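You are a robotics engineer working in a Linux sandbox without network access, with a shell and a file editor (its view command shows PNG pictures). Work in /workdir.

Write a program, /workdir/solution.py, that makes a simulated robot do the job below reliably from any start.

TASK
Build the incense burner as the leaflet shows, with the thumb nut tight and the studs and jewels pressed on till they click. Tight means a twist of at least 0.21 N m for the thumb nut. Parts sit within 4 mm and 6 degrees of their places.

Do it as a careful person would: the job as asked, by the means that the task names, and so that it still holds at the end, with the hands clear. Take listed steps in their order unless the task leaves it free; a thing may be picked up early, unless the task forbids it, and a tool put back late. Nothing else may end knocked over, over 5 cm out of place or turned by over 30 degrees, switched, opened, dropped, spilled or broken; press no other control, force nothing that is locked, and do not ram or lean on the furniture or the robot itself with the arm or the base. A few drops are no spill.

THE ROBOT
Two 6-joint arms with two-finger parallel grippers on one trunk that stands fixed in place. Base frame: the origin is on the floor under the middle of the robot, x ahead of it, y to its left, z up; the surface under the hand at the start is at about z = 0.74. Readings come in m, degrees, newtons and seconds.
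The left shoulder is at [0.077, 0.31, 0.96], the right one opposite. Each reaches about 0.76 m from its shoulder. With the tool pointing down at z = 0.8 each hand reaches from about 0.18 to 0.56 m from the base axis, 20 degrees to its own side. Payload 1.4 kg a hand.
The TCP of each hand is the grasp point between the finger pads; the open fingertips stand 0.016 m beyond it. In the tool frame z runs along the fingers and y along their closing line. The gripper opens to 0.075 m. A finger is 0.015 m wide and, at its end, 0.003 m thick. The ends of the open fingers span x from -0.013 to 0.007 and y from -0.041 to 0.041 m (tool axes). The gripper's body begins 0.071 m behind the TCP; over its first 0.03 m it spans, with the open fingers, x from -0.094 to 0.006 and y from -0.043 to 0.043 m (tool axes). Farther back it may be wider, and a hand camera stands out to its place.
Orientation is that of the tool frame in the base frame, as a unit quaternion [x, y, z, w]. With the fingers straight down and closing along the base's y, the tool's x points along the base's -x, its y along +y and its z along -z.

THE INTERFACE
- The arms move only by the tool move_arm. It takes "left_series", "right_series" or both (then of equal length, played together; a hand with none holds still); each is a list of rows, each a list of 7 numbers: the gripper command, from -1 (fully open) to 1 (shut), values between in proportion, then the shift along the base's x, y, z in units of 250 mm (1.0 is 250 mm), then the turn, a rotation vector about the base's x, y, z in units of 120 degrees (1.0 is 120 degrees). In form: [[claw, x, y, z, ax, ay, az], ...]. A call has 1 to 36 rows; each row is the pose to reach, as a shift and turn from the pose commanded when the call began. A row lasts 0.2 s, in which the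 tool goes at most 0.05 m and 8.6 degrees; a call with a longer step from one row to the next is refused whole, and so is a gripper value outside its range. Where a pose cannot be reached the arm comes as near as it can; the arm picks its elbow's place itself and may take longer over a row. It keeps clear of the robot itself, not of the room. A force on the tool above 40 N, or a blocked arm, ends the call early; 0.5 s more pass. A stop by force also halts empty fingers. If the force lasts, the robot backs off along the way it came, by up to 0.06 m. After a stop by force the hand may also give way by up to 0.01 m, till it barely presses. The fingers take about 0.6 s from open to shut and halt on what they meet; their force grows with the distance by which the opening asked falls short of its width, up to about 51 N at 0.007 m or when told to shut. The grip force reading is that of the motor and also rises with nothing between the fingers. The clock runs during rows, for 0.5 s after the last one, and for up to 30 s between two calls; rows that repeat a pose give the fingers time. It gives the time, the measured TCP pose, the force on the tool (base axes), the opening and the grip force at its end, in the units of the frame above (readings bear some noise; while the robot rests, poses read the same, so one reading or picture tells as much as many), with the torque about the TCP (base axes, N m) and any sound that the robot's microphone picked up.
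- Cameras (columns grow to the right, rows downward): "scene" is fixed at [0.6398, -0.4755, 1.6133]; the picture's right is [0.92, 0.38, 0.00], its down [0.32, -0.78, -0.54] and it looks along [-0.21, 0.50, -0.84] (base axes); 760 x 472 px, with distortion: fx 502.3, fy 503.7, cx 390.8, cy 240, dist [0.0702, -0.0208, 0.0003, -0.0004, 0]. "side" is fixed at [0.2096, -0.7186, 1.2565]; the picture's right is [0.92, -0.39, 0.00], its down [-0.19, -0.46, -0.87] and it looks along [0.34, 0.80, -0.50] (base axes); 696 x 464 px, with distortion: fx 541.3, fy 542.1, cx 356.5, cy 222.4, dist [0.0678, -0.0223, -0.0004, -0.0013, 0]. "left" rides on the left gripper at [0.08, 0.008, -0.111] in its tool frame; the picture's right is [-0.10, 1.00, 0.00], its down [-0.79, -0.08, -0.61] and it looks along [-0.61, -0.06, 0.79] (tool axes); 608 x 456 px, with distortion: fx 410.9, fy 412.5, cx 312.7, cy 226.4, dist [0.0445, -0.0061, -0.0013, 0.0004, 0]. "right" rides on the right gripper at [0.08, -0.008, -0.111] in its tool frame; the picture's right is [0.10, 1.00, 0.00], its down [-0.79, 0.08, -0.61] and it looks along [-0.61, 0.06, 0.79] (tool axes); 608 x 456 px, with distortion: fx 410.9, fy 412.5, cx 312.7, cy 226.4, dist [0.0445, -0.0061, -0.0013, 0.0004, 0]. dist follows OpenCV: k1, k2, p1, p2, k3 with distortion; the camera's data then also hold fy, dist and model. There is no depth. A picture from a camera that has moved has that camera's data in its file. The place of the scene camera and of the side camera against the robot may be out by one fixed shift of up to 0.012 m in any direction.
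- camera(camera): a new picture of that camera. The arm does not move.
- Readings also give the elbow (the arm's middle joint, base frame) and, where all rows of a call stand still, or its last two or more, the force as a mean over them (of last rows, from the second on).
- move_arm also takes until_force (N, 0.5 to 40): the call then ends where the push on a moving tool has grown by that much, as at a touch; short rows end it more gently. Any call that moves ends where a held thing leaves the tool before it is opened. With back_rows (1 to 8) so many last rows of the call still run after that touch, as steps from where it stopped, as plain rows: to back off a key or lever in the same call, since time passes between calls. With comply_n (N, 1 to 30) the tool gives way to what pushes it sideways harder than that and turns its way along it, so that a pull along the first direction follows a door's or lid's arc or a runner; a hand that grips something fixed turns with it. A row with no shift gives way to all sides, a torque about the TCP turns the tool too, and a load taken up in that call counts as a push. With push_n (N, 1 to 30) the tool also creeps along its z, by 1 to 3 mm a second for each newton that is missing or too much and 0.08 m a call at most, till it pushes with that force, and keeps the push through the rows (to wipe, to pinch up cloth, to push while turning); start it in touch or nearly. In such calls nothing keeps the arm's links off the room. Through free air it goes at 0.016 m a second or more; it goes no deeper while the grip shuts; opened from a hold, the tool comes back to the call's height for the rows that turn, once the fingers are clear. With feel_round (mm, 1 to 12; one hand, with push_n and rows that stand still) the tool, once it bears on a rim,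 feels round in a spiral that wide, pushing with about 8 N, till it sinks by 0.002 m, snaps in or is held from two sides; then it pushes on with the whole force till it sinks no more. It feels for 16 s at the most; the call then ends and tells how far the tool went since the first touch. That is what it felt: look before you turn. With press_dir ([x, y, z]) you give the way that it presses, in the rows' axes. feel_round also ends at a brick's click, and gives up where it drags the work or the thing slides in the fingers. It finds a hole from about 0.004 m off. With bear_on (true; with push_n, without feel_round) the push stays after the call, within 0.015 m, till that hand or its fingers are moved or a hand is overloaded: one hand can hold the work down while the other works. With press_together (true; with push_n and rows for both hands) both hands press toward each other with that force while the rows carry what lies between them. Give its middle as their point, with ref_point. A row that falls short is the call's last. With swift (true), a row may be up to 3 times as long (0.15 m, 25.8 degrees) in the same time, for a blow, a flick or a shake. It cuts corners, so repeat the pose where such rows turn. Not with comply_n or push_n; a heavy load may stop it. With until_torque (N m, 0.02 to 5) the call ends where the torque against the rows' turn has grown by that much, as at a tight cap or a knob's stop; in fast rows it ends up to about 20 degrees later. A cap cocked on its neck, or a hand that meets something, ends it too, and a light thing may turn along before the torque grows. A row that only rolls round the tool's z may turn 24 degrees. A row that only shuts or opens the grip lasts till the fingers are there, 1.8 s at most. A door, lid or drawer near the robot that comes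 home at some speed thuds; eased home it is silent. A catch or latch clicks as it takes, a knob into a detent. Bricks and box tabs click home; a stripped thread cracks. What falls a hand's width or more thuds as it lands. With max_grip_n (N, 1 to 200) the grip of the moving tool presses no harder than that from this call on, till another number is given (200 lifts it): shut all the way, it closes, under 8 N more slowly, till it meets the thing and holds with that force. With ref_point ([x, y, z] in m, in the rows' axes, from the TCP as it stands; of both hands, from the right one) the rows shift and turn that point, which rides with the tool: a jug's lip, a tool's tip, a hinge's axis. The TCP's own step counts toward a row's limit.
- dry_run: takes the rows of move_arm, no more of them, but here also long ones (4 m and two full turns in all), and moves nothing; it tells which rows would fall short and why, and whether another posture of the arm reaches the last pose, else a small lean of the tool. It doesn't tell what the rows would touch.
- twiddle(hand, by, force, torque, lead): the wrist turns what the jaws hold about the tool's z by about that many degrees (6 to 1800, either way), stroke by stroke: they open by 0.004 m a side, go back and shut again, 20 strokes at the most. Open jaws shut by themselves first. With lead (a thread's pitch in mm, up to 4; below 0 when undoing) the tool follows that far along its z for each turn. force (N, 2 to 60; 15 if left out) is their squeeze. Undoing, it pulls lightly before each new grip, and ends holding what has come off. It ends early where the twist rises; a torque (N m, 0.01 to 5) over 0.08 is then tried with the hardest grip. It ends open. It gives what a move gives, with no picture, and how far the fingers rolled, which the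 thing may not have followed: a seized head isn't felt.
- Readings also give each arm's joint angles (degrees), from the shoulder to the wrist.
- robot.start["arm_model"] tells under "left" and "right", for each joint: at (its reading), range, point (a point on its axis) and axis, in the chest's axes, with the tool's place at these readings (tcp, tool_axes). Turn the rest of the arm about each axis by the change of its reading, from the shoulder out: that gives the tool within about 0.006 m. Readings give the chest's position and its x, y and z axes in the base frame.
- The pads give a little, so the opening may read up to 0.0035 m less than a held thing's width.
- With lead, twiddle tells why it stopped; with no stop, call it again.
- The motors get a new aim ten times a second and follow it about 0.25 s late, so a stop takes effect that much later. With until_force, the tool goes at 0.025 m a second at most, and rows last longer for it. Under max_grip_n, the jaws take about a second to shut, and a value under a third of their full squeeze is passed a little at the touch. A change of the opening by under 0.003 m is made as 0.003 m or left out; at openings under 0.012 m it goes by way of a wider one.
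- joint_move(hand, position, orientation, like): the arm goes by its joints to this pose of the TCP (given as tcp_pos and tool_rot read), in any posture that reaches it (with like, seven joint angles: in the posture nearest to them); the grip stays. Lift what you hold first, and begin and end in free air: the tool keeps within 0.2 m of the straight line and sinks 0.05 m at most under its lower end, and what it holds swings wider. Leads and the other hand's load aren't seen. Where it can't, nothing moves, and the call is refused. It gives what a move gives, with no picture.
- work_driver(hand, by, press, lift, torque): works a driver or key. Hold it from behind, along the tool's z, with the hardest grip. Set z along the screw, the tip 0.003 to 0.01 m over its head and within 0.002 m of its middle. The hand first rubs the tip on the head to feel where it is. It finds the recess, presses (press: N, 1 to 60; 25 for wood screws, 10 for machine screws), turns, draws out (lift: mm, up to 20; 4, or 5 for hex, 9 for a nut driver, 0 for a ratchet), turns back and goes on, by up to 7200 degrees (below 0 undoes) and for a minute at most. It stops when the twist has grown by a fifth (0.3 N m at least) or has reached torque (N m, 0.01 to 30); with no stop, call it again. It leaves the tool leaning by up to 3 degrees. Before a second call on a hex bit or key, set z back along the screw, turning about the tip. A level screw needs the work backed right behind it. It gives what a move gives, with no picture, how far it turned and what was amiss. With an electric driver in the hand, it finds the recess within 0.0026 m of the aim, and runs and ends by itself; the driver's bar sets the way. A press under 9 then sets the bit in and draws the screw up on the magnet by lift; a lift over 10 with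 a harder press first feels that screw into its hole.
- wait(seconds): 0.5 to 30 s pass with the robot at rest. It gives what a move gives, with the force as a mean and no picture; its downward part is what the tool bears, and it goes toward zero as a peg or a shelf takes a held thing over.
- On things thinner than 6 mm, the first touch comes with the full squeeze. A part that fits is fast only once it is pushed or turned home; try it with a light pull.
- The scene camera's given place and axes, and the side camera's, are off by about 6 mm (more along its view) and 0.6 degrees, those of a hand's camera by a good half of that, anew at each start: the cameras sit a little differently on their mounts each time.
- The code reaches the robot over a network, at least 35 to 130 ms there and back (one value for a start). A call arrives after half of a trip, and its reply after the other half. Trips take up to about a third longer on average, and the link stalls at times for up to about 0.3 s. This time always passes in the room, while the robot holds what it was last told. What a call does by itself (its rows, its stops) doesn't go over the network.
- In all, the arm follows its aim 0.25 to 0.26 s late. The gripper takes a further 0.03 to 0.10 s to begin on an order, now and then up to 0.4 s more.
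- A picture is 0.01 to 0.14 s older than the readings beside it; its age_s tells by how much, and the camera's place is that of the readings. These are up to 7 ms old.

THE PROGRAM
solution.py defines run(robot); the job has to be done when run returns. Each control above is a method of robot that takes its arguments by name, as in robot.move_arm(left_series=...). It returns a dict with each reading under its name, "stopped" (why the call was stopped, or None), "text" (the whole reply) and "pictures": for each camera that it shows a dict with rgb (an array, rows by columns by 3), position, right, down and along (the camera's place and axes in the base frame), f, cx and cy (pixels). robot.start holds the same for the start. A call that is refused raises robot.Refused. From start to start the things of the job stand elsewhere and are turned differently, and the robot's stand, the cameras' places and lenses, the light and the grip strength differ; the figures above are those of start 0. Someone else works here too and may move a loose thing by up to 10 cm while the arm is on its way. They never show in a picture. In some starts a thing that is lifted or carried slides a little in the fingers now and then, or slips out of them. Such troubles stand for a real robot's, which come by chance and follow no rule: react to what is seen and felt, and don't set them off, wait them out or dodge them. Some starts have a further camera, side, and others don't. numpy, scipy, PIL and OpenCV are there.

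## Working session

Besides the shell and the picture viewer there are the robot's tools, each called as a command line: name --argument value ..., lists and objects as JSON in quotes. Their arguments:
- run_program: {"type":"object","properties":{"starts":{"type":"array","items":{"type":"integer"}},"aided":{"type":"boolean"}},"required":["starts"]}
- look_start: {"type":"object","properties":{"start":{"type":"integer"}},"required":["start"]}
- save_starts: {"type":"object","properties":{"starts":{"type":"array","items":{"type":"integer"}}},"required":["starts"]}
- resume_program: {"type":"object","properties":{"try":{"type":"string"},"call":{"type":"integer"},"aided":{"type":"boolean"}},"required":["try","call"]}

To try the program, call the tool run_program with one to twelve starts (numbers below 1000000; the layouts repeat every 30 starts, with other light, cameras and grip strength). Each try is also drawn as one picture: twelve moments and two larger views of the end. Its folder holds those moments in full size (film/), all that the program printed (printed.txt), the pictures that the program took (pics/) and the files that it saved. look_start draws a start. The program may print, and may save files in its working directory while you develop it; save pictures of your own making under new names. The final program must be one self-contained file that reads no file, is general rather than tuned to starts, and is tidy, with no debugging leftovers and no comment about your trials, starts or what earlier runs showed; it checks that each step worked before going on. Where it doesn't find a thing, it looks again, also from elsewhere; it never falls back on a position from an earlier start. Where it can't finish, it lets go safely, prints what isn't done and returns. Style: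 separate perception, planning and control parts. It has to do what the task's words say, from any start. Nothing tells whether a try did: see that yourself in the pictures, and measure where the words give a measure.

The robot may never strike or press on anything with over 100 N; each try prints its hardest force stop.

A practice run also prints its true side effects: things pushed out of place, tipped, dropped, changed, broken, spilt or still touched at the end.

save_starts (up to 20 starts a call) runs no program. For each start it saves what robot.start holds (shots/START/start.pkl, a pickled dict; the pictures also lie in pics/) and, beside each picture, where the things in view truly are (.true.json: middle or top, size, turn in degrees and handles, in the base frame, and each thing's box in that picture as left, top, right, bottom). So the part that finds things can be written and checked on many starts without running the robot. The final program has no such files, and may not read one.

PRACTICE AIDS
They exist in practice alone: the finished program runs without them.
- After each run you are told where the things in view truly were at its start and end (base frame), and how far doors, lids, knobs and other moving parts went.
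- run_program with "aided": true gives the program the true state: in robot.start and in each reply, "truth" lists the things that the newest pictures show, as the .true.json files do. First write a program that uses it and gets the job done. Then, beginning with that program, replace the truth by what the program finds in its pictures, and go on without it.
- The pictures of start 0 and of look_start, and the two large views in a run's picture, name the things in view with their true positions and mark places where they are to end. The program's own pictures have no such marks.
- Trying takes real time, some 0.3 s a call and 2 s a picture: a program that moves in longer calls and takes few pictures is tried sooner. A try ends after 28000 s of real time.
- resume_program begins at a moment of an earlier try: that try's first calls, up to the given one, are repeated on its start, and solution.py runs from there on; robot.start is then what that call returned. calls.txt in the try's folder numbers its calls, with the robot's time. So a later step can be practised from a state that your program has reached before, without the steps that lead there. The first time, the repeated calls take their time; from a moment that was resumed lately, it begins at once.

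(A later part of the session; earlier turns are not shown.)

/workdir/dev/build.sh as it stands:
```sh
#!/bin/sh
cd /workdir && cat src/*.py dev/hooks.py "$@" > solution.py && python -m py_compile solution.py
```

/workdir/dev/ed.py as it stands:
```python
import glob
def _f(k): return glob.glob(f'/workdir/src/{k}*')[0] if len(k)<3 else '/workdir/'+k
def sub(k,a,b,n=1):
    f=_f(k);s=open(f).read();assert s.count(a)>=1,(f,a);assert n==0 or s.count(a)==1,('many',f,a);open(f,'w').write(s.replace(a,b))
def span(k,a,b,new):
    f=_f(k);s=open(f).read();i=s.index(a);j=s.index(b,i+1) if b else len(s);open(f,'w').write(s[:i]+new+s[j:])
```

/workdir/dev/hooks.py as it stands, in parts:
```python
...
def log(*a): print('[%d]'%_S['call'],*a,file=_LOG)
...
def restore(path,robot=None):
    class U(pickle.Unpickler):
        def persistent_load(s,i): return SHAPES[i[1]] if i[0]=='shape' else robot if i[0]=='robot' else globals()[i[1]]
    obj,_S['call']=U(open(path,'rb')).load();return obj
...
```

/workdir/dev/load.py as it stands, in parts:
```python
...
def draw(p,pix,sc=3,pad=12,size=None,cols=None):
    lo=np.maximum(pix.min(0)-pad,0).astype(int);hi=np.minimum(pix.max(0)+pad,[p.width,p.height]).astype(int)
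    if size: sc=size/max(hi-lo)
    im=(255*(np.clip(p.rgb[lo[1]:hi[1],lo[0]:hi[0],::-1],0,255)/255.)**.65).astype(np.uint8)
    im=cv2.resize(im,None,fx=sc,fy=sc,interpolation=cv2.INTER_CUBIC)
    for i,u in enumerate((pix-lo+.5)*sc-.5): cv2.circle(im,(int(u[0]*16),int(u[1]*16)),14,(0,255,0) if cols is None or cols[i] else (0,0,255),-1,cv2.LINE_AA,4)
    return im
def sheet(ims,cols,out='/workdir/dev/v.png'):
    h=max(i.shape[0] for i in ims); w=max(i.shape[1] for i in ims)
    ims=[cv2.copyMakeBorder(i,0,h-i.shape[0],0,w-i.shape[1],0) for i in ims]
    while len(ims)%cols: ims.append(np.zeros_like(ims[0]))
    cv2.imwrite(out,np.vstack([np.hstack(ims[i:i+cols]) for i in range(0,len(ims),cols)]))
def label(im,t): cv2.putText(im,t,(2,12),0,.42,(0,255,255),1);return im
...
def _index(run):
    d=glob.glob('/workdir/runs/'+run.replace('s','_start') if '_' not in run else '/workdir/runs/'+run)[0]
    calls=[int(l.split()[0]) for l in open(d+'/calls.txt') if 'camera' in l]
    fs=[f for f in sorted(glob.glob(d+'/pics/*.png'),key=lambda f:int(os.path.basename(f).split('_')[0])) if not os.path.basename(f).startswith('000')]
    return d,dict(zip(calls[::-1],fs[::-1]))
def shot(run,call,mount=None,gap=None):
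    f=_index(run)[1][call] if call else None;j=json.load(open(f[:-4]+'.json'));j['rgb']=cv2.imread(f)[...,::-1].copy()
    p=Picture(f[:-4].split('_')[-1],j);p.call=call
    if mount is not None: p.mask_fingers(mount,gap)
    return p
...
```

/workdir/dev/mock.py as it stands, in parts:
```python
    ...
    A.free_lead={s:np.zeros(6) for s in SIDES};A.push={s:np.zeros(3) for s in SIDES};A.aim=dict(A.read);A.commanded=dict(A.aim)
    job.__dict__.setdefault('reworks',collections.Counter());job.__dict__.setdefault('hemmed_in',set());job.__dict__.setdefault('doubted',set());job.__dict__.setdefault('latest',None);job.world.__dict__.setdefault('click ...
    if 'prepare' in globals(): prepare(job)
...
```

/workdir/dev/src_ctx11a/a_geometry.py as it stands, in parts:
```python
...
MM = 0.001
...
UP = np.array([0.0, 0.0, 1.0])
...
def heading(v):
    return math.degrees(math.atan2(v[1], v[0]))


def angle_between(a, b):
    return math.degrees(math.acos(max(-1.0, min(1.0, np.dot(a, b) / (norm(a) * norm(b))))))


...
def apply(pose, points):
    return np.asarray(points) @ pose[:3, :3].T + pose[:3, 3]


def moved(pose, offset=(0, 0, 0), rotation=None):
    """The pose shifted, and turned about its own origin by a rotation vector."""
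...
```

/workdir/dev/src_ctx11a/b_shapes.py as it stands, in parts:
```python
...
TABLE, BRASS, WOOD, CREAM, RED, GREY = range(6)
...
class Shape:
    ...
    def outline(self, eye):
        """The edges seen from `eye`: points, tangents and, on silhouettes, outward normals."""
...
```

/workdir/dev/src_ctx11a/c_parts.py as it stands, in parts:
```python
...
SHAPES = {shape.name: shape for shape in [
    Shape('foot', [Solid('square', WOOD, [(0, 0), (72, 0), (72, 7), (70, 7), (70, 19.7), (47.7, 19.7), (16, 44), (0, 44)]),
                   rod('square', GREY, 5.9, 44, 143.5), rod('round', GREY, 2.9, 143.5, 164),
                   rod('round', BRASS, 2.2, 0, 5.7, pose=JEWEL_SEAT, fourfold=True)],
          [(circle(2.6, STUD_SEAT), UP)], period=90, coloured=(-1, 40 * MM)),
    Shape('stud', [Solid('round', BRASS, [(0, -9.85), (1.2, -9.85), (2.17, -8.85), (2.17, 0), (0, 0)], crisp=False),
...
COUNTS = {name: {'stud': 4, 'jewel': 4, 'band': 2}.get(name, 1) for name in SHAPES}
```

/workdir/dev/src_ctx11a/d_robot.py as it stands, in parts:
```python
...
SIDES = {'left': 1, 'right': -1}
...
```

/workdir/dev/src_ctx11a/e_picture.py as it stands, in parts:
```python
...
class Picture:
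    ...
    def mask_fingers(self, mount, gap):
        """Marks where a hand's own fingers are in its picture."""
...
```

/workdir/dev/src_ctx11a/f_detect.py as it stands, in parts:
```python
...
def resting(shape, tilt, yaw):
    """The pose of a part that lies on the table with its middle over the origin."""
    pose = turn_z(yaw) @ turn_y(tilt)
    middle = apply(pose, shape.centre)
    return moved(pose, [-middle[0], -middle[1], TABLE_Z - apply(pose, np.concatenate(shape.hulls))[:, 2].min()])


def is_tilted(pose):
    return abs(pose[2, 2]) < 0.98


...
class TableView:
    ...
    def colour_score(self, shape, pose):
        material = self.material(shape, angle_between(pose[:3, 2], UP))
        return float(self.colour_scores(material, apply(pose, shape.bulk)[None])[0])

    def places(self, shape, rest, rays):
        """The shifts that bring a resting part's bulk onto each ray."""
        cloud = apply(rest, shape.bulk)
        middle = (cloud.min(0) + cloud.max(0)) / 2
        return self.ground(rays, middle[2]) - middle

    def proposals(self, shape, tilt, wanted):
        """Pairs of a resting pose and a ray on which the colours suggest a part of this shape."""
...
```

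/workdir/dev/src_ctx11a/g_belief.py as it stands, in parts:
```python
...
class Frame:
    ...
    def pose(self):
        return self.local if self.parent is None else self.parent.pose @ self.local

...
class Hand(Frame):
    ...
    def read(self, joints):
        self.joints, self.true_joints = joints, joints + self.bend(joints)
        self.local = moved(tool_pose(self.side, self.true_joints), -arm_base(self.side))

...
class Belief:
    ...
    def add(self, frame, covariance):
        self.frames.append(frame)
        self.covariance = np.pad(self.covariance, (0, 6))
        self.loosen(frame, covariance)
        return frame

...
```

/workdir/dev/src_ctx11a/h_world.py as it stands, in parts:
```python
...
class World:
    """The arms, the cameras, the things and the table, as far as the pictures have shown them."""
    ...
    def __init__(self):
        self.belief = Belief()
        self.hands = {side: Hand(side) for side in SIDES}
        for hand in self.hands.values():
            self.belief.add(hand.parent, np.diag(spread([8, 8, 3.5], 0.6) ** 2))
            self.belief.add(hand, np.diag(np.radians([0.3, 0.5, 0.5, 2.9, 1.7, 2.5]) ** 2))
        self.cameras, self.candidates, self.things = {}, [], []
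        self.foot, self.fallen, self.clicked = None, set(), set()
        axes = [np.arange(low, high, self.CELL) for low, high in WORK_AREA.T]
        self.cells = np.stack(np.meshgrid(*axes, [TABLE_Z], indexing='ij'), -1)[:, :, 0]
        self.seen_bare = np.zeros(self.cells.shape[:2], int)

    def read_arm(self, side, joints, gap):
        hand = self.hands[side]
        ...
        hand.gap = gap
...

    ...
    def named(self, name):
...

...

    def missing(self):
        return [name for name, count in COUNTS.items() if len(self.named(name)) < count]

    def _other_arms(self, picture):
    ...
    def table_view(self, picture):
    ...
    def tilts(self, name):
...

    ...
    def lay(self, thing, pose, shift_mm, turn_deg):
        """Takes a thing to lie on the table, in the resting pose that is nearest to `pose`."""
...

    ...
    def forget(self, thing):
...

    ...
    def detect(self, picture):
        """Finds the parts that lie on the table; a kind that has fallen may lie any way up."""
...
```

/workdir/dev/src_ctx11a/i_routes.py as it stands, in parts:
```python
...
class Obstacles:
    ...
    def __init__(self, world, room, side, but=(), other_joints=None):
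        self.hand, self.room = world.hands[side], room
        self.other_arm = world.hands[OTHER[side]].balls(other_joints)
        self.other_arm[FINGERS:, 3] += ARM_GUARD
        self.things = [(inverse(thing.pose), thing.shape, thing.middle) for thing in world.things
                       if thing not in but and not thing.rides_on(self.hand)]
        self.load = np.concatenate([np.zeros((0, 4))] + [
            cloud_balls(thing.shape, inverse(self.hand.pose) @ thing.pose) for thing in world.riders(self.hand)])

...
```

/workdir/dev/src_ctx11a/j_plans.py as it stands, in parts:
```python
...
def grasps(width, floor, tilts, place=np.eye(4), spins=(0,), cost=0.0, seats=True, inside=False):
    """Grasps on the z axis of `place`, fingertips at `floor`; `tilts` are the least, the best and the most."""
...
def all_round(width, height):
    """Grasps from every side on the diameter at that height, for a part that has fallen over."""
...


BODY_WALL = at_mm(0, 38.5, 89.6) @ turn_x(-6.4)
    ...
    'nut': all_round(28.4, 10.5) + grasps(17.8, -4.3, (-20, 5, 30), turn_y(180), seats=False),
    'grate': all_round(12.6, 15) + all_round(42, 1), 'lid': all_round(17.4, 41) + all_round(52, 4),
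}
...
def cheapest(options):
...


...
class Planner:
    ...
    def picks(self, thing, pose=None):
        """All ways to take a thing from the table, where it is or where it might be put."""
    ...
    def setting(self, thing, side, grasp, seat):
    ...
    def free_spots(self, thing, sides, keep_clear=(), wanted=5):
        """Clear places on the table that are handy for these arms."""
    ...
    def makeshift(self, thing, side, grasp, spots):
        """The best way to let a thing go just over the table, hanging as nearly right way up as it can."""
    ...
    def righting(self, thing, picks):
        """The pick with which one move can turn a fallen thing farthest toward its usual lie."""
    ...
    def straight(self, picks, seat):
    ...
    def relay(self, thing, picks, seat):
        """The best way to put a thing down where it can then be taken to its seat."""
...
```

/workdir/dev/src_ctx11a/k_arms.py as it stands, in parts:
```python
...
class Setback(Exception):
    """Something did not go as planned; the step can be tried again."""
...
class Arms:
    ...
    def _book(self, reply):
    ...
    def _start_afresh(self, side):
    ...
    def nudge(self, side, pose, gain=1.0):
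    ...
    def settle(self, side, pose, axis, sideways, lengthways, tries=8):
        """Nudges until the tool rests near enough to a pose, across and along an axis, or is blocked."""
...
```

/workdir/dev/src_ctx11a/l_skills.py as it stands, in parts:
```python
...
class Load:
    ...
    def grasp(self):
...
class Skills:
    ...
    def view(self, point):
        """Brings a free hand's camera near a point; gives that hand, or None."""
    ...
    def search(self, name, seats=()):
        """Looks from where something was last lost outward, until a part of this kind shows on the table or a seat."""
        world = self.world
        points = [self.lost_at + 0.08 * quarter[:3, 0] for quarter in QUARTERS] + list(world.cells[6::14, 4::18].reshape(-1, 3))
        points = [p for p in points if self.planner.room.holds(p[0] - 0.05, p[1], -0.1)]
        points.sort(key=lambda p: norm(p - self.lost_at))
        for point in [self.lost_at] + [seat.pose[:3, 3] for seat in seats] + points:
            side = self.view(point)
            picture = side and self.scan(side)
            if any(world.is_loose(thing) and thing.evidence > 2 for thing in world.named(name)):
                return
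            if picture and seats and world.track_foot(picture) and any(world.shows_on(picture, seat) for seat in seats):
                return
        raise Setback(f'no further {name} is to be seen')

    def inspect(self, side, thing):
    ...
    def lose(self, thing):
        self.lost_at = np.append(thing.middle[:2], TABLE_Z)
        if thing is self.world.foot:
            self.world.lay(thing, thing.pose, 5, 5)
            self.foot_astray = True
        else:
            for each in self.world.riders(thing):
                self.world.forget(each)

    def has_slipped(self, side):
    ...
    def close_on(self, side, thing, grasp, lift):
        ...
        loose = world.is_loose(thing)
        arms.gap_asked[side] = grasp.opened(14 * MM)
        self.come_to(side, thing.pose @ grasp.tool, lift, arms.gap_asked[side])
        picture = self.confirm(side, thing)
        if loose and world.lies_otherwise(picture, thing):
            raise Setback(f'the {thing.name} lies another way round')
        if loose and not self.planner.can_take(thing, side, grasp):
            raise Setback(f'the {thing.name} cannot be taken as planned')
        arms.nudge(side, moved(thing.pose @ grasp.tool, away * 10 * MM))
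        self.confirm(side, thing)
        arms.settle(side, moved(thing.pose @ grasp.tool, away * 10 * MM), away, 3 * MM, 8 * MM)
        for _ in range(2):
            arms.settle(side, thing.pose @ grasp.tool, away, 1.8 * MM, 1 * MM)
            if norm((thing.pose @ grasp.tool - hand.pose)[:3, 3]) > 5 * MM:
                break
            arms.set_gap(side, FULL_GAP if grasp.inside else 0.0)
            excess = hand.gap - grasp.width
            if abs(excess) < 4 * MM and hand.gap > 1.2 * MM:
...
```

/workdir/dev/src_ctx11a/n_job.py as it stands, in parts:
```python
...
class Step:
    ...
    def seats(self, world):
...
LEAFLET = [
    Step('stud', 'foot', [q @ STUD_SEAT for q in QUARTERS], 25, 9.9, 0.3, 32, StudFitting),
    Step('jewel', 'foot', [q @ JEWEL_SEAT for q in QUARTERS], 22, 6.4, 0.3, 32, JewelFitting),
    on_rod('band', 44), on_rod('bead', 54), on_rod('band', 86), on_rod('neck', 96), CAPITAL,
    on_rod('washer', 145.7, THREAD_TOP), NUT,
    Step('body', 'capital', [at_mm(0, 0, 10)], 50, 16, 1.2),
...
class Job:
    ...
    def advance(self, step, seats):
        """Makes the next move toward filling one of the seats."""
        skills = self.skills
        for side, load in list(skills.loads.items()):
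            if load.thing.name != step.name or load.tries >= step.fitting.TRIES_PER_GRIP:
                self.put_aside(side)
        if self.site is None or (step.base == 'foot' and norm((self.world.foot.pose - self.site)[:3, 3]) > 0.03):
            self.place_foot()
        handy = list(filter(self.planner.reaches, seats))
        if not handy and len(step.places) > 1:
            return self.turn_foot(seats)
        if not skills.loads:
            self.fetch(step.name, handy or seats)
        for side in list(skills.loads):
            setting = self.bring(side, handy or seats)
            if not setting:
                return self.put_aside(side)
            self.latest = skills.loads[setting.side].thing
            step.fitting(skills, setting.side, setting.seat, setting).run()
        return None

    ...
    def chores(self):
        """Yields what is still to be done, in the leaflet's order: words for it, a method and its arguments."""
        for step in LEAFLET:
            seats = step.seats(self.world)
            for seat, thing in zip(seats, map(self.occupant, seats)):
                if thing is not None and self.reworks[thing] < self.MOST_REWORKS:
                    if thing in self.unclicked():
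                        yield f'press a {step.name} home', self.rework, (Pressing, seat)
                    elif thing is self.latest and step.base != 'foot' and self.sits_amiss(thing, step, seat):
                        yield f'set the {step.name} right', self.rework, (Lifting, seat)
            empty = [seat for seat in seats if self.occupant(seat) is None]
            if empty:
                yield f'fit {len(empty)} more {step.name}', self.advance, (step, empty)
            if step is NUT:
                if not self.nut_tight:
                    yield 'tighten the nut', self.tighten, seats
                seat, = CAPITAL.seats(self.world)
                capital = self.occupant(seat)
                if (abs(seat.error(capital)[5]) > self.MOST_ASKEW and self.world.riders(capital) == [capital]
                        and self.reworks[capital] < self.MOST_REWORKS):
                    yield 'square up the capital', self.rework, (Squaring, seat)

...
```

View /workdir/dev/v.png

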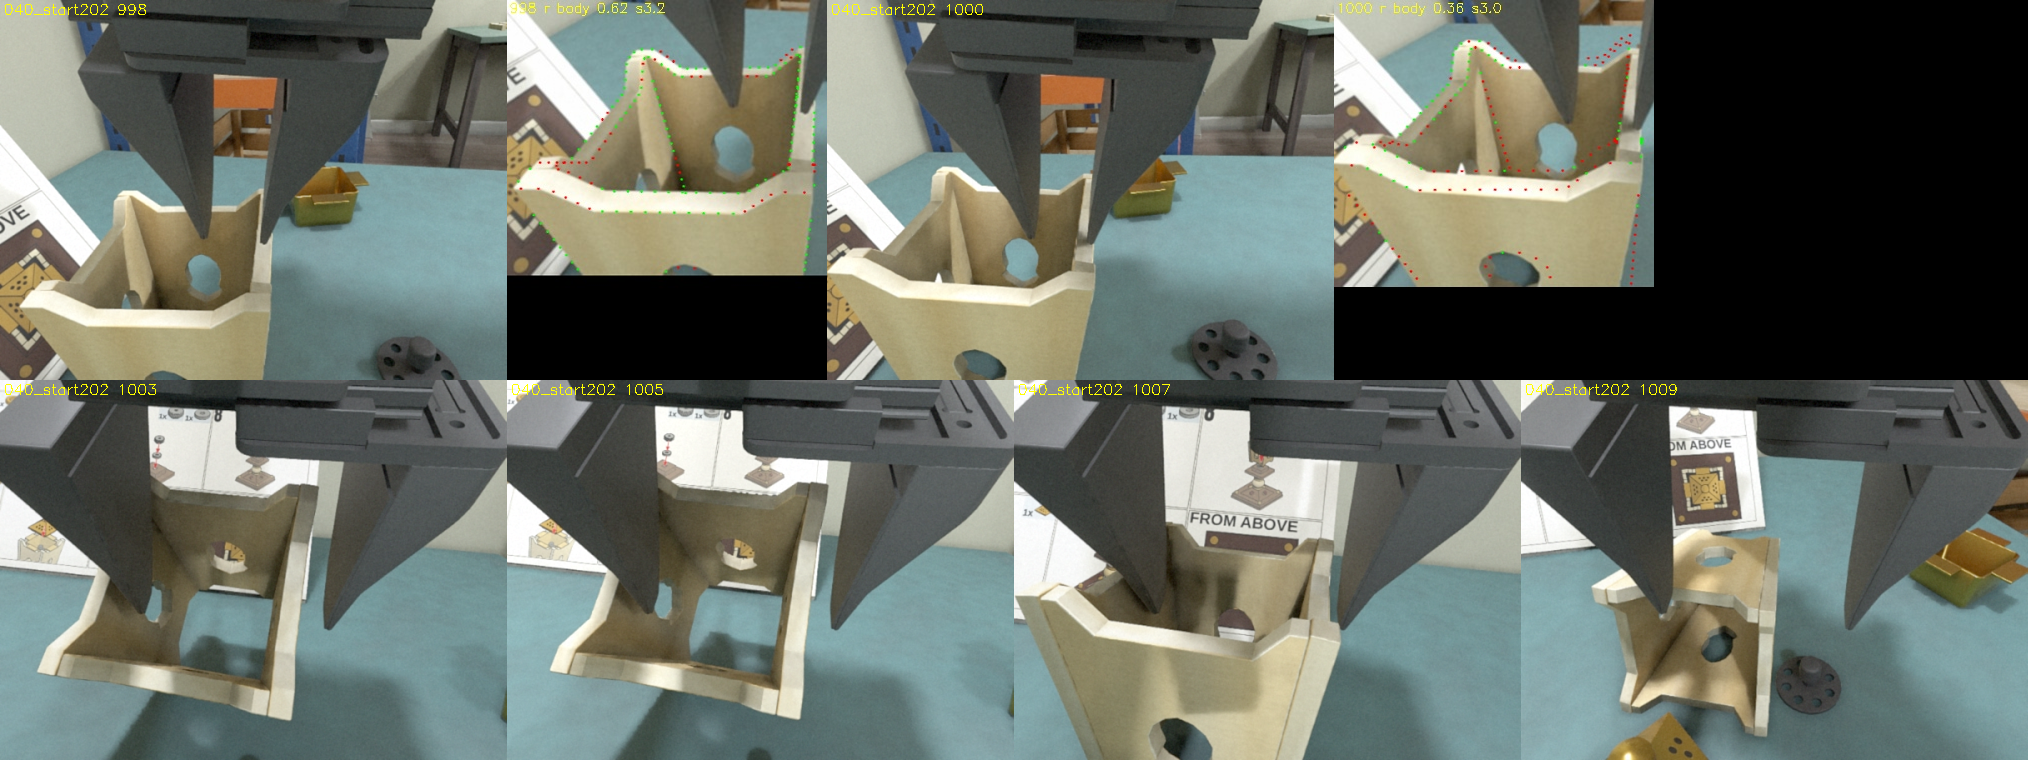

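```bash
cd /workdir && awk -F'[][]' '$2>=1110 && $2<=1140' runs/040_start221/log.txt | cut -c1-150 | grep -v -E "None|foot|capital|strip" | head -60; grep -n "def resume" -A14 dev/*.py | cut -c1-260 | head -20; for s in 201 212 213 214 215 216 217 218 219 220 221; do echo -n "$s $(grep -c 'heard: snap' runs/040_start$s/log.txt)/$(grep -c 'heard: pop' runs/040_start$s/log.txt)  "; done
```

```text
[1111]     fit right liner n306 sup 0.56 surprise 1.2 [-1.6 -0.9  0.1 -0.3  0.1  0.2]
[1111]     fit right body n122 sup 0.64 surprise 2.9 [ 1.6  0.3 -0.4 -0.  -0.2 -0.4]
[1111]     fit right grate n155 sup 0.59 surprise 1.3 [-0.6 -0.5  0.2  0.1 -0.1 -0. ]
[1111]     fit right grate n166 sup 0.58 surprise 1.1 [-1.3 -1.3  1.   0.4 -0.2 -0. ]
[1111]     look grate AT [-1.8 -3.4 24.6  0.5  0.5 -0. ] F [1.9, 1.2, 0.2]
[1112]       nudge r [ 3.7 -1.7 19.6] -> [-1.3 -0.5  0.1 -0.   0.2  0.1] F [3.0, 1.7, 0.8]
[1112]     hover grate AT [-0.5  1.4  5.1  0.2  0.   0. ] F [3.0, 1.7, 0.8]
[1113]     fit right liner n312 sup 0.58 surprise 0.6 [-0.  -0.4 -0.1 -0.1 -0.  -0.1]
[1113]     fit right body n160 sup 0.65 surprise 1.3 [ 0.5 -0.1  0.   0.   0.   0.1]
[1113]     fit right grate n154 sup 0.62 surprise 1.9 [-0.9 -0.8  0.8 -0.1 -0.   0. ]
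[1113]     fit right grate n164 sup 0.55 surprise 2.7 [-3.  -3.4  2.8  0.4 -0.4 -0. ]
[1113]     look grate AT [-0.2  1.7  5.2  0.3  0.  -0. ] F [3.0, 1.7, 0.8]
[1114]       nudge r [-1.4 -0.3 28.2] -> [-1.2  0.8  0.9  0.1  0.  -0.2] F [3.9, 4.3, 1.3]
[1115]       nudge r [-1.2  0.8  0.9] -> [-0.5  0.2  0.2  0.1 -0.2  0. ] F [-0.3, -0.2, 0.1]
[1116]     fit right liner n261 sup 0.59 surprise 0.8 [ 0.3 -0.2  0.   0.1  0.1 -0.1]
[1116]     fit right body n177 sup 0.63 surprise 1.4 [ 0.1 -0.2  0.2 -0.  -0.1  0.2]
[1116]     fit right grate n21 sup 0.50 surprise 1.1 [ 0.3  0.1 -0.2 -0.1  0.1  0. ]
[1116]     fit right grate n22 sup 0.61 surprise 2.8 [  2.8   2.9   0.1  13.6 -14.8  -0. ]
[1116]     look grate AT [  0.5   0.8 -22.8  -0.1   0.    0. ] F [-0.3, -0.2, 0.1]
[1117]      gap r 20.6 -> 20.5 0.0
[1119]     fit right liner n377 sup 0.62 surprise 0.4 [ 0.2 -0.9 -0.1 -0.1 -0.  -0.1]
[1119]     fit right body n136 sup 0.67 surprise 0.8 [ 0.3  0.3 -0.2  0.  -0.  -0.2]
[1119]     fit right grate n87 sup 0.67 surprise 2.8 [-1.4 -1.7 -0.1  0.8 -0.8 -0. ]
[1119] ## DONE grate [-1.2  1.8 -0.  -0.7 -0.7  0. ]  cpu 127
[1119] ## refit Lifting grate [-1.6  2.2 -0.  -0.7 -0.7  0. ]
[1122]     fit left grate n116 sup 0.66 surprise 2.2 [-0.2 -0.   2.5 -0.6 -0.7 -0. ]
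[1123]       nudge l [-2.2  0.6 40.1] -> [ 2.  -0.9 -0.8  0.2  0.3  0.1] F [2.9, -2.6, 2.3]
[1124]     fit left grate n87 sup 0.65 surprise 2.7 [ 1.2  1.1  1.4 -0.3 -0.5 -0. ]
[1125]       nudge l [ 1.  -2.2  7.9] -> [-0.4  0.4 -1.   0.1  0.  -0. ] F [1.1, -1.1, -0.5]
[1126]      gap l 0.0 -> 11.2 53.7
[1127]    TEXT move_arm stopped in row 6 (left hand): the held thing left the tool; the commanded pose is now the measured one ['stopped in row 6 (lef
[1127] ## SETBACK the left arm was stopped (stopped in row 6 (left hand): the held thing left the tool; the commanded pose is now the measured one)
[1129]      gap l 26.6 -> 27.1 0.1
[1129] ## search grate
[1131]     fit left lid n166 sup 0.68 surprise 2.6 [ 1.3 -0.7 -2.4  0.1  0.3  0.3]
[1131]     fit left lid n163 sup 0.67 surprise 1.2 [-2.2  3.1 -0.8  0.1  0.   1.7]
[1131]     fit left body n47 sup 0.68 surprise 0.4 [ 0.1 -0.  -0.  -0.  -0.1  0.1]
[1133]     fit left lid n180 sup 0.77 surprise 1.1 [-0.  -0.7 -0.9 -0.   0.1  0.1]
[1133]     fit left liner n397 sup 0.66 surprise 1.7 [-0.5  1.4  0.6 -0.1 -0.   0.2]
[1133]     fit left body n212 sup 0.69 surprise 0.9 [ 0.1 -0.1 -0.   0.   0.1 -0.1]
[1133]     fit left grate n105 sup 0.66 surprise 4.0 [-0.3 -3.3  2.  -0.7 -0.3 -0. ]
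[1133] ## move lid right cost 0.5 tilt 30 [ 516. -235.  767.] to [389.  45. 957.]
[1136]     fit right lid n155 sup 0.70 surprise 1.4 [-0.2  1.5  1.5  0.1  0.   0.4]
[1136]     fit right lid n155 sup 0.70 surprise 1.0 [-0.   1.7  1.3  0.1  0.1  0.6]
[1137]       nudge r [ 3.2 -2.3 25.9] -> [ 1.   0.1 -0.5 -0.   0.  -0.1] F [0.9, 0.2, 0.1]
[1138]     fit right lid n225 sup 0.67 surprise 0.9 [-0.3  0.3  0.1 -0.1  0.1  0. ]
[1138]     fit right lid n225 sup 0.67 surprise 0.8 [-0.4  0.2  0.1 -0.2  0.1  0. ]
[1139]       nudge r [ 1.3 -0.3  9.4] -> [ 0.2 -0.1  0.3 -0.1 -0.2  0. ] F [1.0, -0.6, 0.3]
[1140]      gap r 0.0 -> 16.5 54.1
dev/xlib.py:2:def resume(robot):
dev/xlib.py-3-    import glob
dev/xlib.py-4-    for d in sorted(glob.glob('/workdir/runs/*/cp'),reverse=True):
dev/xlib.py-5-        for f in glob.glob(d+'/*.pkl'):
dev/xlib.py-6-            if abs(float(f[:-4].split('_t')[-1] if '_t' in os.path.basename(f) else -9)-robot.start['t'])<3:
dev/xlib.py-7-                try: o=restore(f,robot)
dev/xlib.py-8-                except Exception: continue
dev/xlib.py-9-                A=o[0].skills.arms
dev/xlib.py-10-                if all(norm(A.read[h][:3,3]-robot.start[h+'_tcp_pos'])<.004 for h in SIDES):
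dev/xlib.py-11-                    log('resumed',f);A._book(robot.start);return o
dev/xlib.py-12-    raise Exception('no checkpoint at %s'%robot.start['t'])
dev/xlib.py-13-def go_on(robot,last=99,first=0):
dev/xlib.py-14-    LEAFLET[:]=LEAFLET[first:last]
dev/xlib.py-15-    if robot.start['t']>1:
dev/xlib.py-16-        job=resume(robot)[0];A=job.skills.arms
201 8/0  212 8/0  213 8/0  214 8/0  215 8/0  216 8/0  217 8/0  218 8/0  219 8/0  220 8/0  221 8/0  
```

```bash
cd /workdir && PYTHONPATH=dev python - <<'E'
from ed import *
sub('h','''        self.foot, self.fallen, self.clicked = None, set(), set()
''','''        self.foot, self.fallen, self.clicked, self.last_seen = None, set(), set(), {}
''')
sub('h','''    def missing(self):
        return [name for name, count in COUNTS.items() if len(self.named(name)) < count]
''','''    def ghosts(self):
        """Things that were lost from sight, and may yet be where they were."""
        return [thing for name, thing in self.last_seen.items() if not self.named(name)]
''')
sub('i','''thing.middle) for thing in world.things
''','''thing.middle) for thing in world.things + world.ghosts()
''')
sub('l','''        if thing is self.world.foot:
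            self.world.lay(thing, thing.pose, 5, 5)
            self.foot_astray = True
        else:
''','''        self.world.lay(thing, thing.pose, 5, 5)
        if thing is self.world.foot:
            self.foot_astray = True
        else:
            self.world.last_seen[thing.name] = thing
''')
sub('l','''            side = self.view(point)
''','''            side = self.view(point + UP * SHAPES[name].high[2])
''')
sub('l','''        raise Setback(f'no further {name} is to be seen')
''','''        world.fallen.add(name)
        raise Setback(f'no further {name} is to be seen')
''')
sub('l','''        arms.nudge(side, moved(thing.pose @ grasp.tool, away * 10 * MM))
''','''        arms.settle(side, moved(thing.pose @ grasp.tool, lift), away, 4 * MM, 10 * MM)
        arms.nudge(side, moved(thing.pose @ grasp.tool, away * 10 * MM))
''')
sub('j','''    'grate': all_round(12.6, 15)''','''    'body': all_round(67, 10) + grasps(7.7, -14, (55, 15, 70), BODY_WALL, (0, 180), seats=False),
    'grate': all_round(12.6, 15)''')
sub('n','''        skills = self.skills
        for side, load in list(skills.loads.items()):
''','''        skills, self.latest = self.skills, step
        for side, load in list(skills.loads.items()):
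''')
sub('n','''            self.latest = skills.loads[setting.side].thing
''','')
sub('n','elif thing is self.latest and','elif step is self.latest and')
E
grep -n "missing()" src/*.py dev/hooks.py dev/xlib.py | cut -c1-200; grep -n "def lay" -A8 src/h_world.py | head -12; grep -n "def reset" -A14 src/g_belief.py;  grep -n "def remove" -A12 src/g_belief.py; cat dev/mock_extra.py; sed -n 13,40p dev/xlib.py; ls runs/040_start202/cp | sed -n 24,30p
```

```text
dev/hooks.py:61:_trace(Skills,'survey',None,lambda s:say('survey',[(t.name,round(float(t.evidence))) for t in s.world.things if t.evidence<8],s.world.missing()))
237:    def lay(self, thing, pose, shift_mm, turn_deg):
238-        """Takes a thing to lie on the table, in the resting pose that is nearest to `pose`."""
239-        shape, tilt = thing.shape, angle_between(pose[:3, 2], UP)
240-        tilt = min(USUAL_TILTS.get(shape.name, (0,)) + FALLEN_TILTS.get(shape.name, ()), key=lambda t: abs(t - tilt))
241-        rest = resting(shape, tilt, heading(pose[:3, 0] if tilt in (0, 180) else pose[:3, 2]))
242-        rest = shape.alike(moved(rest, apply(pose, shape.centre) * [1, 1, 0]), pose)
243-        self.belief.reset(thing, None, rest, lying_spread(shape, rest, shift_mm, turn_deg))
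244-
245-    def seize(self, thing, hand, tool):
101:    def reset(self, frame, parent, local, covariance):
102-        self.remove(frame)
103-        frame.parent, frame.local = parent, local
104-        self.add(frame, covariance)
105-
106-    def _jacobian(self, frame, point):
107-        """How the twist of a frame, taken about a point in the room's axes, depends on the state."""
108-        jacobian = np.zeros((6, len(self.covariance)))
109-        while frame is not None:
110-            axes = np.eye(3) if frame.parent is None else frame.parent.pose[:3, :3]
111-            jacobian[:, self._slot(frame)] = lever(point - frame.pose[:3, 3]) @ twist_axes(axes) @ frame.sensitivity()
112-            frame = frame.parent
113-        return jacobian
114-
115-    def _relative(self, frame, base):
93:    def remove(self, frame):
94-        slot = self._slot(frame)
95-        self.covariance = np.delete(np.delete(self.covariance, slot, 0), slot, 1)
96-        self.frames.remove(frame)
97-
98-    def loosen(self, frame, covariance):
99-        self.covariance[self._slot(frame), self._slot(frame)] += covariance
100-
101-    def reset(self, frame, parent, local, covariance):
102-        self.remove(frame)
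103-        frame.parent, frame.local = parent, local
104-        self.add(frame, covariance)
105-
_pr=plan_route
def plan_route(o,goal,**k):
    r=_pr(o,goal,**k)
    if r is None and _S.setdefault('nf',0)<int(os.environ.get('NF',0)):
        _S['nf']+=1;h=o.hand;print('NOWAY',h.side,h.joints.round(),goal.round(),'clear',[round(o.clearance(h.joints+(goal-h.joints)*u)/MM) for u in np.linspace(0,1,12)])
        for q in (h.joints,goal):
            b=np.concatenate([h.balls(q),carried(h.pose_at(q),o.load)]);g=o.gaps(b);i=g.argmin();print('   ball',i,'of',2*len(FINGER_BALLS),len(h.balls()),(b[i]/MM).round(),'room',o.room.distance(b[i:i+1,:3])/MM-b[i,3]/MM,'arm',ball_gaps(b[i:i+1],o.other_arm)/MM)
        for dz in (.02,.04,.09,.16):
            q=h.joints_for(moved(h.pose,UP*dz));print('   up',dz,q if q is None else round(o.clearance(q)/MM),end='')
        print()
    return r
def go_on(robot,last=99,first=0):
    LEAFLET[:]=LEAFLET[first:last]
    if robot.start['t']>1:
        job=resume(robot)[0];A=job.skills.arms
        if not hasattr(A,'push'): A.push={s:np.zeros(3) for s in SIDES};A.commanded=dict(A.aim);job.nut_tight=True
    else:
        job=Job(robot);job.skills.survey()
    job.build();return job
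0995_body_t1474.3.pkl
1001_body_t1486.4.pkl
1101_body_t1695.7.pkl
1202_body_t1902.6.pkl
1304_body_t2116.5.pkl
1406_body_t2331.2.pkl
1507_body_t2544.7.pkl
```

```bash
cd /workdir && PYTHONPATH=dev python - <<'E'
from ed import *
sub('dev/hooks.py',"s.world.missing()","[n for n,c in COUNTS.items() if len(s.world.named(n))<c]")
sub('dev/xlib.py',"                    log('resumed',f);","                    o[0].world.__dict__.setdefault('last_seen',{});log('resumed',f);")
sub('dev/xlib.py',"    raise Exception('no checkpoint at %s'%robot.start['t'])","""    o=restore(glob.glob(LOOSE_CP)[0],robot);A=o[0].skills.arms;o[0].world.__dict__.setdefault('last_seen',{});A._book(robot.start)
    for h in SIDES: A._start_afresh(h);A.gap_asked[h]=A.world.hands[h].gap
    o[0].world.fallen.add('body');return o
LOOSE_CP='/workdir/runs/040_start202/cp/1001*'""")
sub('dev/mock.py',"job.world.__dict__.setdefault('clicked',set())","job.world.__dict__.setdefault('last_seen',{})")
E
dev/build.sh dev/xlib.py dev/x7.py; cp dev/mock_extra.py /tmp/me.py; cat >> dev/mock_extra.py <<'E'
def prepare(job):
    w=job.world;b=w.named('body')[0]
    for xy in [(.56,-.15),(.42,-.40),(.33,.3)]:
      for tilt,yaw in [(96.3,y) for y in range(0,360,45)]+[(180,0)]:
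        w.lay(b,moved(resting(b.shape,tilt,yaw),[*xy,0]),2,2);P=job.picks(b);seat=LEAFLET[9].seats(w)[0];pl=job.planner
        r=pl.righting(b,P);m=r and pl.makeshift(b,r.side,r.grasp,pl.free_spots(b,[r.side],wanted=2))
        print(xy,tilt,yaw,len(P),'pick %.1f straight %.1f relay %.1f righting %.1f'%(cheapest(P).cost,pl.straight(P,seat).cost,pl.relay(b,P,seat).cost,r.cost),m and (round(angle_between(m.seat.pose[:3,2],UP)),r.grasp.width) or '',flush=True)
    sys.exit()
E
time python dev/mock.py 'runs/040_start202/cp/0995*'; cp dev/mock_extra.py /tmp/me_body.py; cp /tmp/me.py dev/mock_extra.py
```

```text
(0.56, -0.15) 96.3 0 28 pick 2.4 straight 4.5 relay 4.3 righting 11.8 (55, 0.067)
(0.56, -0.15) 96.3 45 24 pick 2.5 straight 4.5 relay 4.6 righting 11.9 (12, 0.0077)
(0.56, -0.15) 96.3 90 2 pick 5.1 straight 5.3 relay 5.3 righting 6.1 (6, 0.0077)
(0.56, -0.15) 96.3 135 3 pick 4.3 straight inf relay 4.6 righting 5.5 (6, 0.0077)
(0.56, -0.15) 96.3 180 4 pick 6.7 straight 6.8 relay 6.9 righting 7.7 (6, 0.0077)
(0.56, -0.15) 96.3 225 18 pick 1.6 straight inf relay 2.7 righting 6.0 (25, 0.067)
(0.56, -0.15) 96.3 270 8 pick 3.3 straight 6.8 relay 3.6 righting 4.5 (6, 0.0077)
(0.56, -0.15) 96.3 315 26 pick 3.1 straight 5.0 relay 5.1 righting 13.9 (60, 0.067)
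(0.56, -0.15) 180 0 54 pick 3.3 straight 6.6 relay 6.1 righting 16.3 (65, 0.067)
(0.42, -0.4) 96.3 0 34 pick 1.8 straight 3.6 relay 3.5 righting 7.2 (30, 0.067)
(0.42, -0.4) 96.3 45 60 pick 1.8 straight 4.0 relay 3.7 righting 4.6 (10, 0.067)
(0.42, -0.4) 96.3 90 12 pick 2.6 straight inf relay 2.9 righting 3.6 (6, 0.0077)
(0.42, -0.4) 96.3 135 4 pick 4.5 straight inf relay 4.7 righting 5.8 (8, 0.0077)
(0.42, -0.4) 96.3 180 29 pick 1.4 straight 6.3 relay 2.3 righting 5.5 (25, 0.067)
(0.42, -0.4) 96.3 225 4 pick 2.6 straight inf relay 2.9 righting 3.6 (6, 0.0077)
(0.42, -0.4) 96.3 270 80 pick 1.6 straight 4.2 relay 3.5 righting 3.0 (5, 0.067)
(0.42, -0.4) 96.3 315 38 pick 1.8 straight 3.8 relay 3.5 righting 6.8 (25, 0.067)
(0.42, -0.4) 180 0 58 pick 3.7 straight 7.8 relay 7.2 righting 15.4 (65, 0.067)
(0.33, 0.3) 96.3 0 28 pick 1.2 straight 3.8 relay 3.7 righting 3.1 (5, 0.067)
(0.33, 0.3) 96.3 45 3 pick 2.9 straight inf relay 3.5 righting 4.6 (8, 0.0077)
(0.33, 0.3) 96.3 90 72 pick 1.5 straight 4.3 relay 1.7 righting 1.6 (0, 0.067)
(0.33, 0.3) 96.3 135 44 pick 2.3 straight 7.0 relay 5.3 righting 6.9 (10, 0.067)
(0.33, 0.3) 96.3 180 33 pick 2.1 straight 6.1 relay 5.7 righting 8.8 (35, 0.067)
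(0.33, 0.3) 96.3 225 5 pick 4.3 straight inf relay 4.6 righting 5.5 (6, 0.0077)
(0.33, 0.3) 96.3 270 2 pick 6.8 straight inf relay 7.2 righting 8.1 (8, 0.0077)
(0.33, 0.3) 96.3 315 56 pick 1.1 straight 3.8 relay 1.6 righting 1.8 (0, 0.067)
(0.33, 0.3) 180 0 42 pick 3.2 straight 6.5 relay 5.7 righting 18.5 (80, 0.067)
real	1m23.907s
user	1m23.595s
sys	0m0.300s
```

resume_program --try "040_start202" --call 1009

```text
start 202: the program ran to its end; ended at 4476 s after 1295 calls; force stops 0; side effects: none; picture: runs/041_start202/film.png
truly, at the start (base frame, m): burner foot middle [0.51, -0.048, 0.822], turned 171.0 degrees; brass band middle [0.295, -0.107, 0.745], turned -154.0 degrees; turned bead middle [0.454, 0.24, 0.756], turned -33.0 degrees; brass band middle [0.397, 0.355, 0.745], turned -92.0 degrees; flared neck middle [0.316, 0.042, 0.752], turned 125.0 degrees; square capital middle [0.539, 0.417, 0.753], turned -173.0 degrees; thick washer middle [0.546, 0.288, 0.743], turned -4.0 degrees; burner body middle [0.63, -0.25, 0.79], turned -79.0 degrees; brass liner middle [0.584, -0.446, 0.758], turned -71.0 degrees; iron grate middle [0.514, -0.284, 0.75], turned -158.0 degrees; pierced lid middle [0.469, -0.188, 0.766], turned 120.0 degrees; thumb nut middle [0.46, 0.085, 0.747], turned 170.0 degrees; brass corner stud middle [0.406, -0.395, 0.749], turned -58.0 degrees; red jewel middle [0.326, 0.107, 0.746], turned -25.0 degrees; brass corner stud middle [0.381, -0.097, 0.749], turned 17.0 degrees; red jewel middle [0.448, -0.273, 0.746], turned 85.0 degrees
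truly, at the end (base frame, m): burner foot middle [0.37, 0.034, 0.822], turned 180.0 degrees; brass band middle [0.371, 0.034, 0.831], turned -178.0 degrees; turned bead middle [0.371, 0.034, 0.81], turned -153.0 degrees; brass band middle [0.37, 0.035, 0.789], turned 118.0 degrees; flared neck middle [0.37, 0.033, 0.847], turned 126.0 degrees; square capital middle [0.37, 0.034, 0.872], turned -180.0 degrees; thick washer middle [0.37, 0.033, 0.888], turned -59.0 degrees; burner body middle [0.554, -0.233, 0.778], turned -115.0 degrees; brass liner middle [0.584, -0.446, 0.758], turned -71.0 degrees; iron grate middle [0.514, -0.284, 0.75], turned -158.0 degrees; pierced lid middle [0.468, -0.188, 0.766], turned 120.0 degrees; thumb nut middle [0.37, 0.034, 0.899], turned 153.0 degrees; brass corner stud middle [0.311, -0.023, 0.761], turned -138.0 degrees; red jewel middle [0.407, 0.034, 0.776], turned -126.0 degrees; brass corner stud middle [0.427, -0.024, 0.761], turned 58.0 degrees; red jewel middle [0.332, 0.034, 0.776], turned 11.0 degrees
```

```bash
cd /workdir; grep '##' runs/041_start202/log.txt | cut -c1-150 | head -50
```

```text
[1001] ## search body
[1096] ## SETBACK no further body is to be seen
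[1096] ## search body
[1188] ## SETBACK no further body is to be seen
[1188] ## search body
[1283] ## SETBACK no further body is to be seen
[1283] ## search body
[1374] ## SETBACK no further body is to be seen
[1374] ## search body
[1468] ## SETBACK no further body is to be seen
[1468] ## search body
[1559] ## SETBACK no further body is to be seen
[1559] ## search body
[1654] ## SETBACK no further body is to be seen
[1654] ## search body
[1746] ## SETBACK no further body is to be seen
[1746] ## search body
[1840] ## SETBACK no further body is to be seen
[1840] ## search body
[1937] ## SETBACK no further body is to be seen
[1937] ## search body
[2035] ## SETBACK no further body is to be seen
[2035] ## search body
[2132] ## SETBACK no further body is to be seen
[2132] ## search body
[2230] ## SETBACK no further body is to be seen
[2230] ## search body
[2295] ## move body left cost 7.4 tilt 20 [ 561. -225.  788.] to [420. 300. 740.]
[2295] ## SETBACK there is no clear way for the left arm
[2295] ## move body left cost 11.3 tilt 25 [ 561. -225.  788.] to [370.  42. 869.]
[2295] ## SETBACK there is no clear way for the left arm
[2295] ## move body left cost 9.2 tilt 20 [ 561. -225.  788.] to [370.  42. 869.]
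[2295] ## SETBACK there is no clear way for the left arm
[2295] ## move body left cost 9.7 tilt 20 [ 561. -225.  788.] to [420. 300. 740.]
[2295] ## SETBACK there is no clear way for the left arm
[2295] ## move body left cost 11.4 tilt 20 [ 561. -225.  788.] to [370.  42. 869.]
[2295] ## SETBACK there is no clear way for the left arm
[2295] ## move body left cost 9.4 tilt 20 [ 561. -225.  788.] to [370.  42. 869.]
[2295] ## SETBACK there is no clear way for the left arm
[2295] ## SETBACK could not fit 1 more body: there is no clear way for the left arm
[2295] ## GAVE UP
```

```bash
cd /workdir && grep -n "shots" dev/hooks.py | cut -c1-250; cat > dev/t42.py <<'E'
exec(open('/workdir/dev/load.py').read())
run='041_start202'
S=pickle.load(open(f'runs/{run}/shots.pkl','rb'));print(len(S),[type(x) for x in S[0]] if not isinstance(S,dict) else list(S.items())[0])
I=_index(run)[1];print(sorted(I)[:10])
E
python dev/t42.py | cut -c1-600; head -3 runs/041_start202/calls.txt | cut -c1-100; sed -n 1008,1013p runs/041_start202/calls.txt | cut -c1-100
```

```text
68:    p=old(s,*a,**k);p.call=_S['call'];_S.setdefault('shots',{})[p.call]={h:(v.joints,v.gap) for h,v in s.world.hands.items()};return p
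102:    log('cpu %.0f'%time.process_time());pickle.dump(_S['moves'],open('moves.pkl','wb'));pickle.dump(_S.get('shots'),open('shots.pkl','wb'));pickle.dump(_S.get('fits'),open('fits.pkl','wb'))
547 (1003, {'left': (array([  0.12, -14.8 , 117.66,  77.37,   0.34,   0.35]), 0.0615), 'right': (array([ 5.1 , 34.41, 75.89, 44.36, -3.04, -2.04]), 0.075)})
[1009, 1011, 1014, 1017, 1019, 1021, 1023, 1025, 1027, 1029]
1 1.6 s move_arm
2 1.7 s camera
3 3.0 s move_arm
1008 1499.7 s move_arm
1009 1499.7 s camera
1010 1501.6 s move_arm
1011 1501.7 s camera
1012 1505.8 s move_arm
1013 1508.3 s move_arm
```

```bash
cd /workdir && cat > dev/t42.py <<'E'
exec(open('/workdir/dev/load.py').read())
run='041_start202'
S=pickle.load(open(f'runs/{run}/shots.pkl','rb'))
job=restore('runs/040_start202/cp/1001*');w=job.world;w.fallen={'body'};w.last_seen={}
ims=[]
oe=World._examine
def ex(s,p,view,shape,proposed,ray):
    r=oe(s,p,view,shape,proposed,ray)
    if shape.name=='body':
        T=r[1] and view.camera@r[1].pose
        print('   examine tilt %.0f'%angle_between(proposed[:3,2],UP),'score %.2f'%r[0],r[1] and ('merit %.2f n %d col %.2f'%(r[1].merit,r[1].count,view.colour_score(shape,T)),round(heading(T[:3,2])),(apply(T,shape.centre)/MM).round()))
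        if r[1] and is_tilted(proposed): ims.append(label(draw(p,r[1].outline.pixels,size=330,pad=25),'%d %.2f'%(p.call,r[0])))
    return r
World._examine=ex
for c in sorted(S)[:int(sys.argv[1])]:
    for h,(q,g) in S[c].items(): w.read_arm(h,q,g)
    p=shot(run,c+8);p.mask_fingers(w.cameras[p.name].local,w.hands[p.name].gap)
    v=w.table_view(p);print(c,p.name,[(t,[round(v.colour_score(SHAPES['body'],moved(r,v.places(SHAPES['body'],r,ray))),2) for r,ray in v.proposals(SHAPES['body'],t,3)]) for t in w.tilts('body')])
    w.detect(p)
    for b in w.named('body'): print('   FOUND',(b.middle/MM).round(),b.evidence,round(angle_between(b.pose[:3,2],UP)));w.forget(b)
    if len(sys.argv)>2: ims.append(cv2.resize(np.hstack([p.rgb[...,::-1],255*v.likeness[...,[CREAM]*3]]).clip(0,255).astype(np.uint8),None,fx=.5,fy=.5))
if ims: sheet(ims[:12],3 if len(sys.argv)>2 else 6)
E
python dev/t42.py 8 1
```

```text
Traceback (most recent call last):
  File "/workdir/dev/t42.py", line 4, in <module>
    job=restore('runs/040_start202/cp/1001*');w=job.world;w.fallen={'body'};w.last_seen={}
                                                ^^^^^^^^^
AttributeError: 'tuple' object has no attribute 'world'
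```

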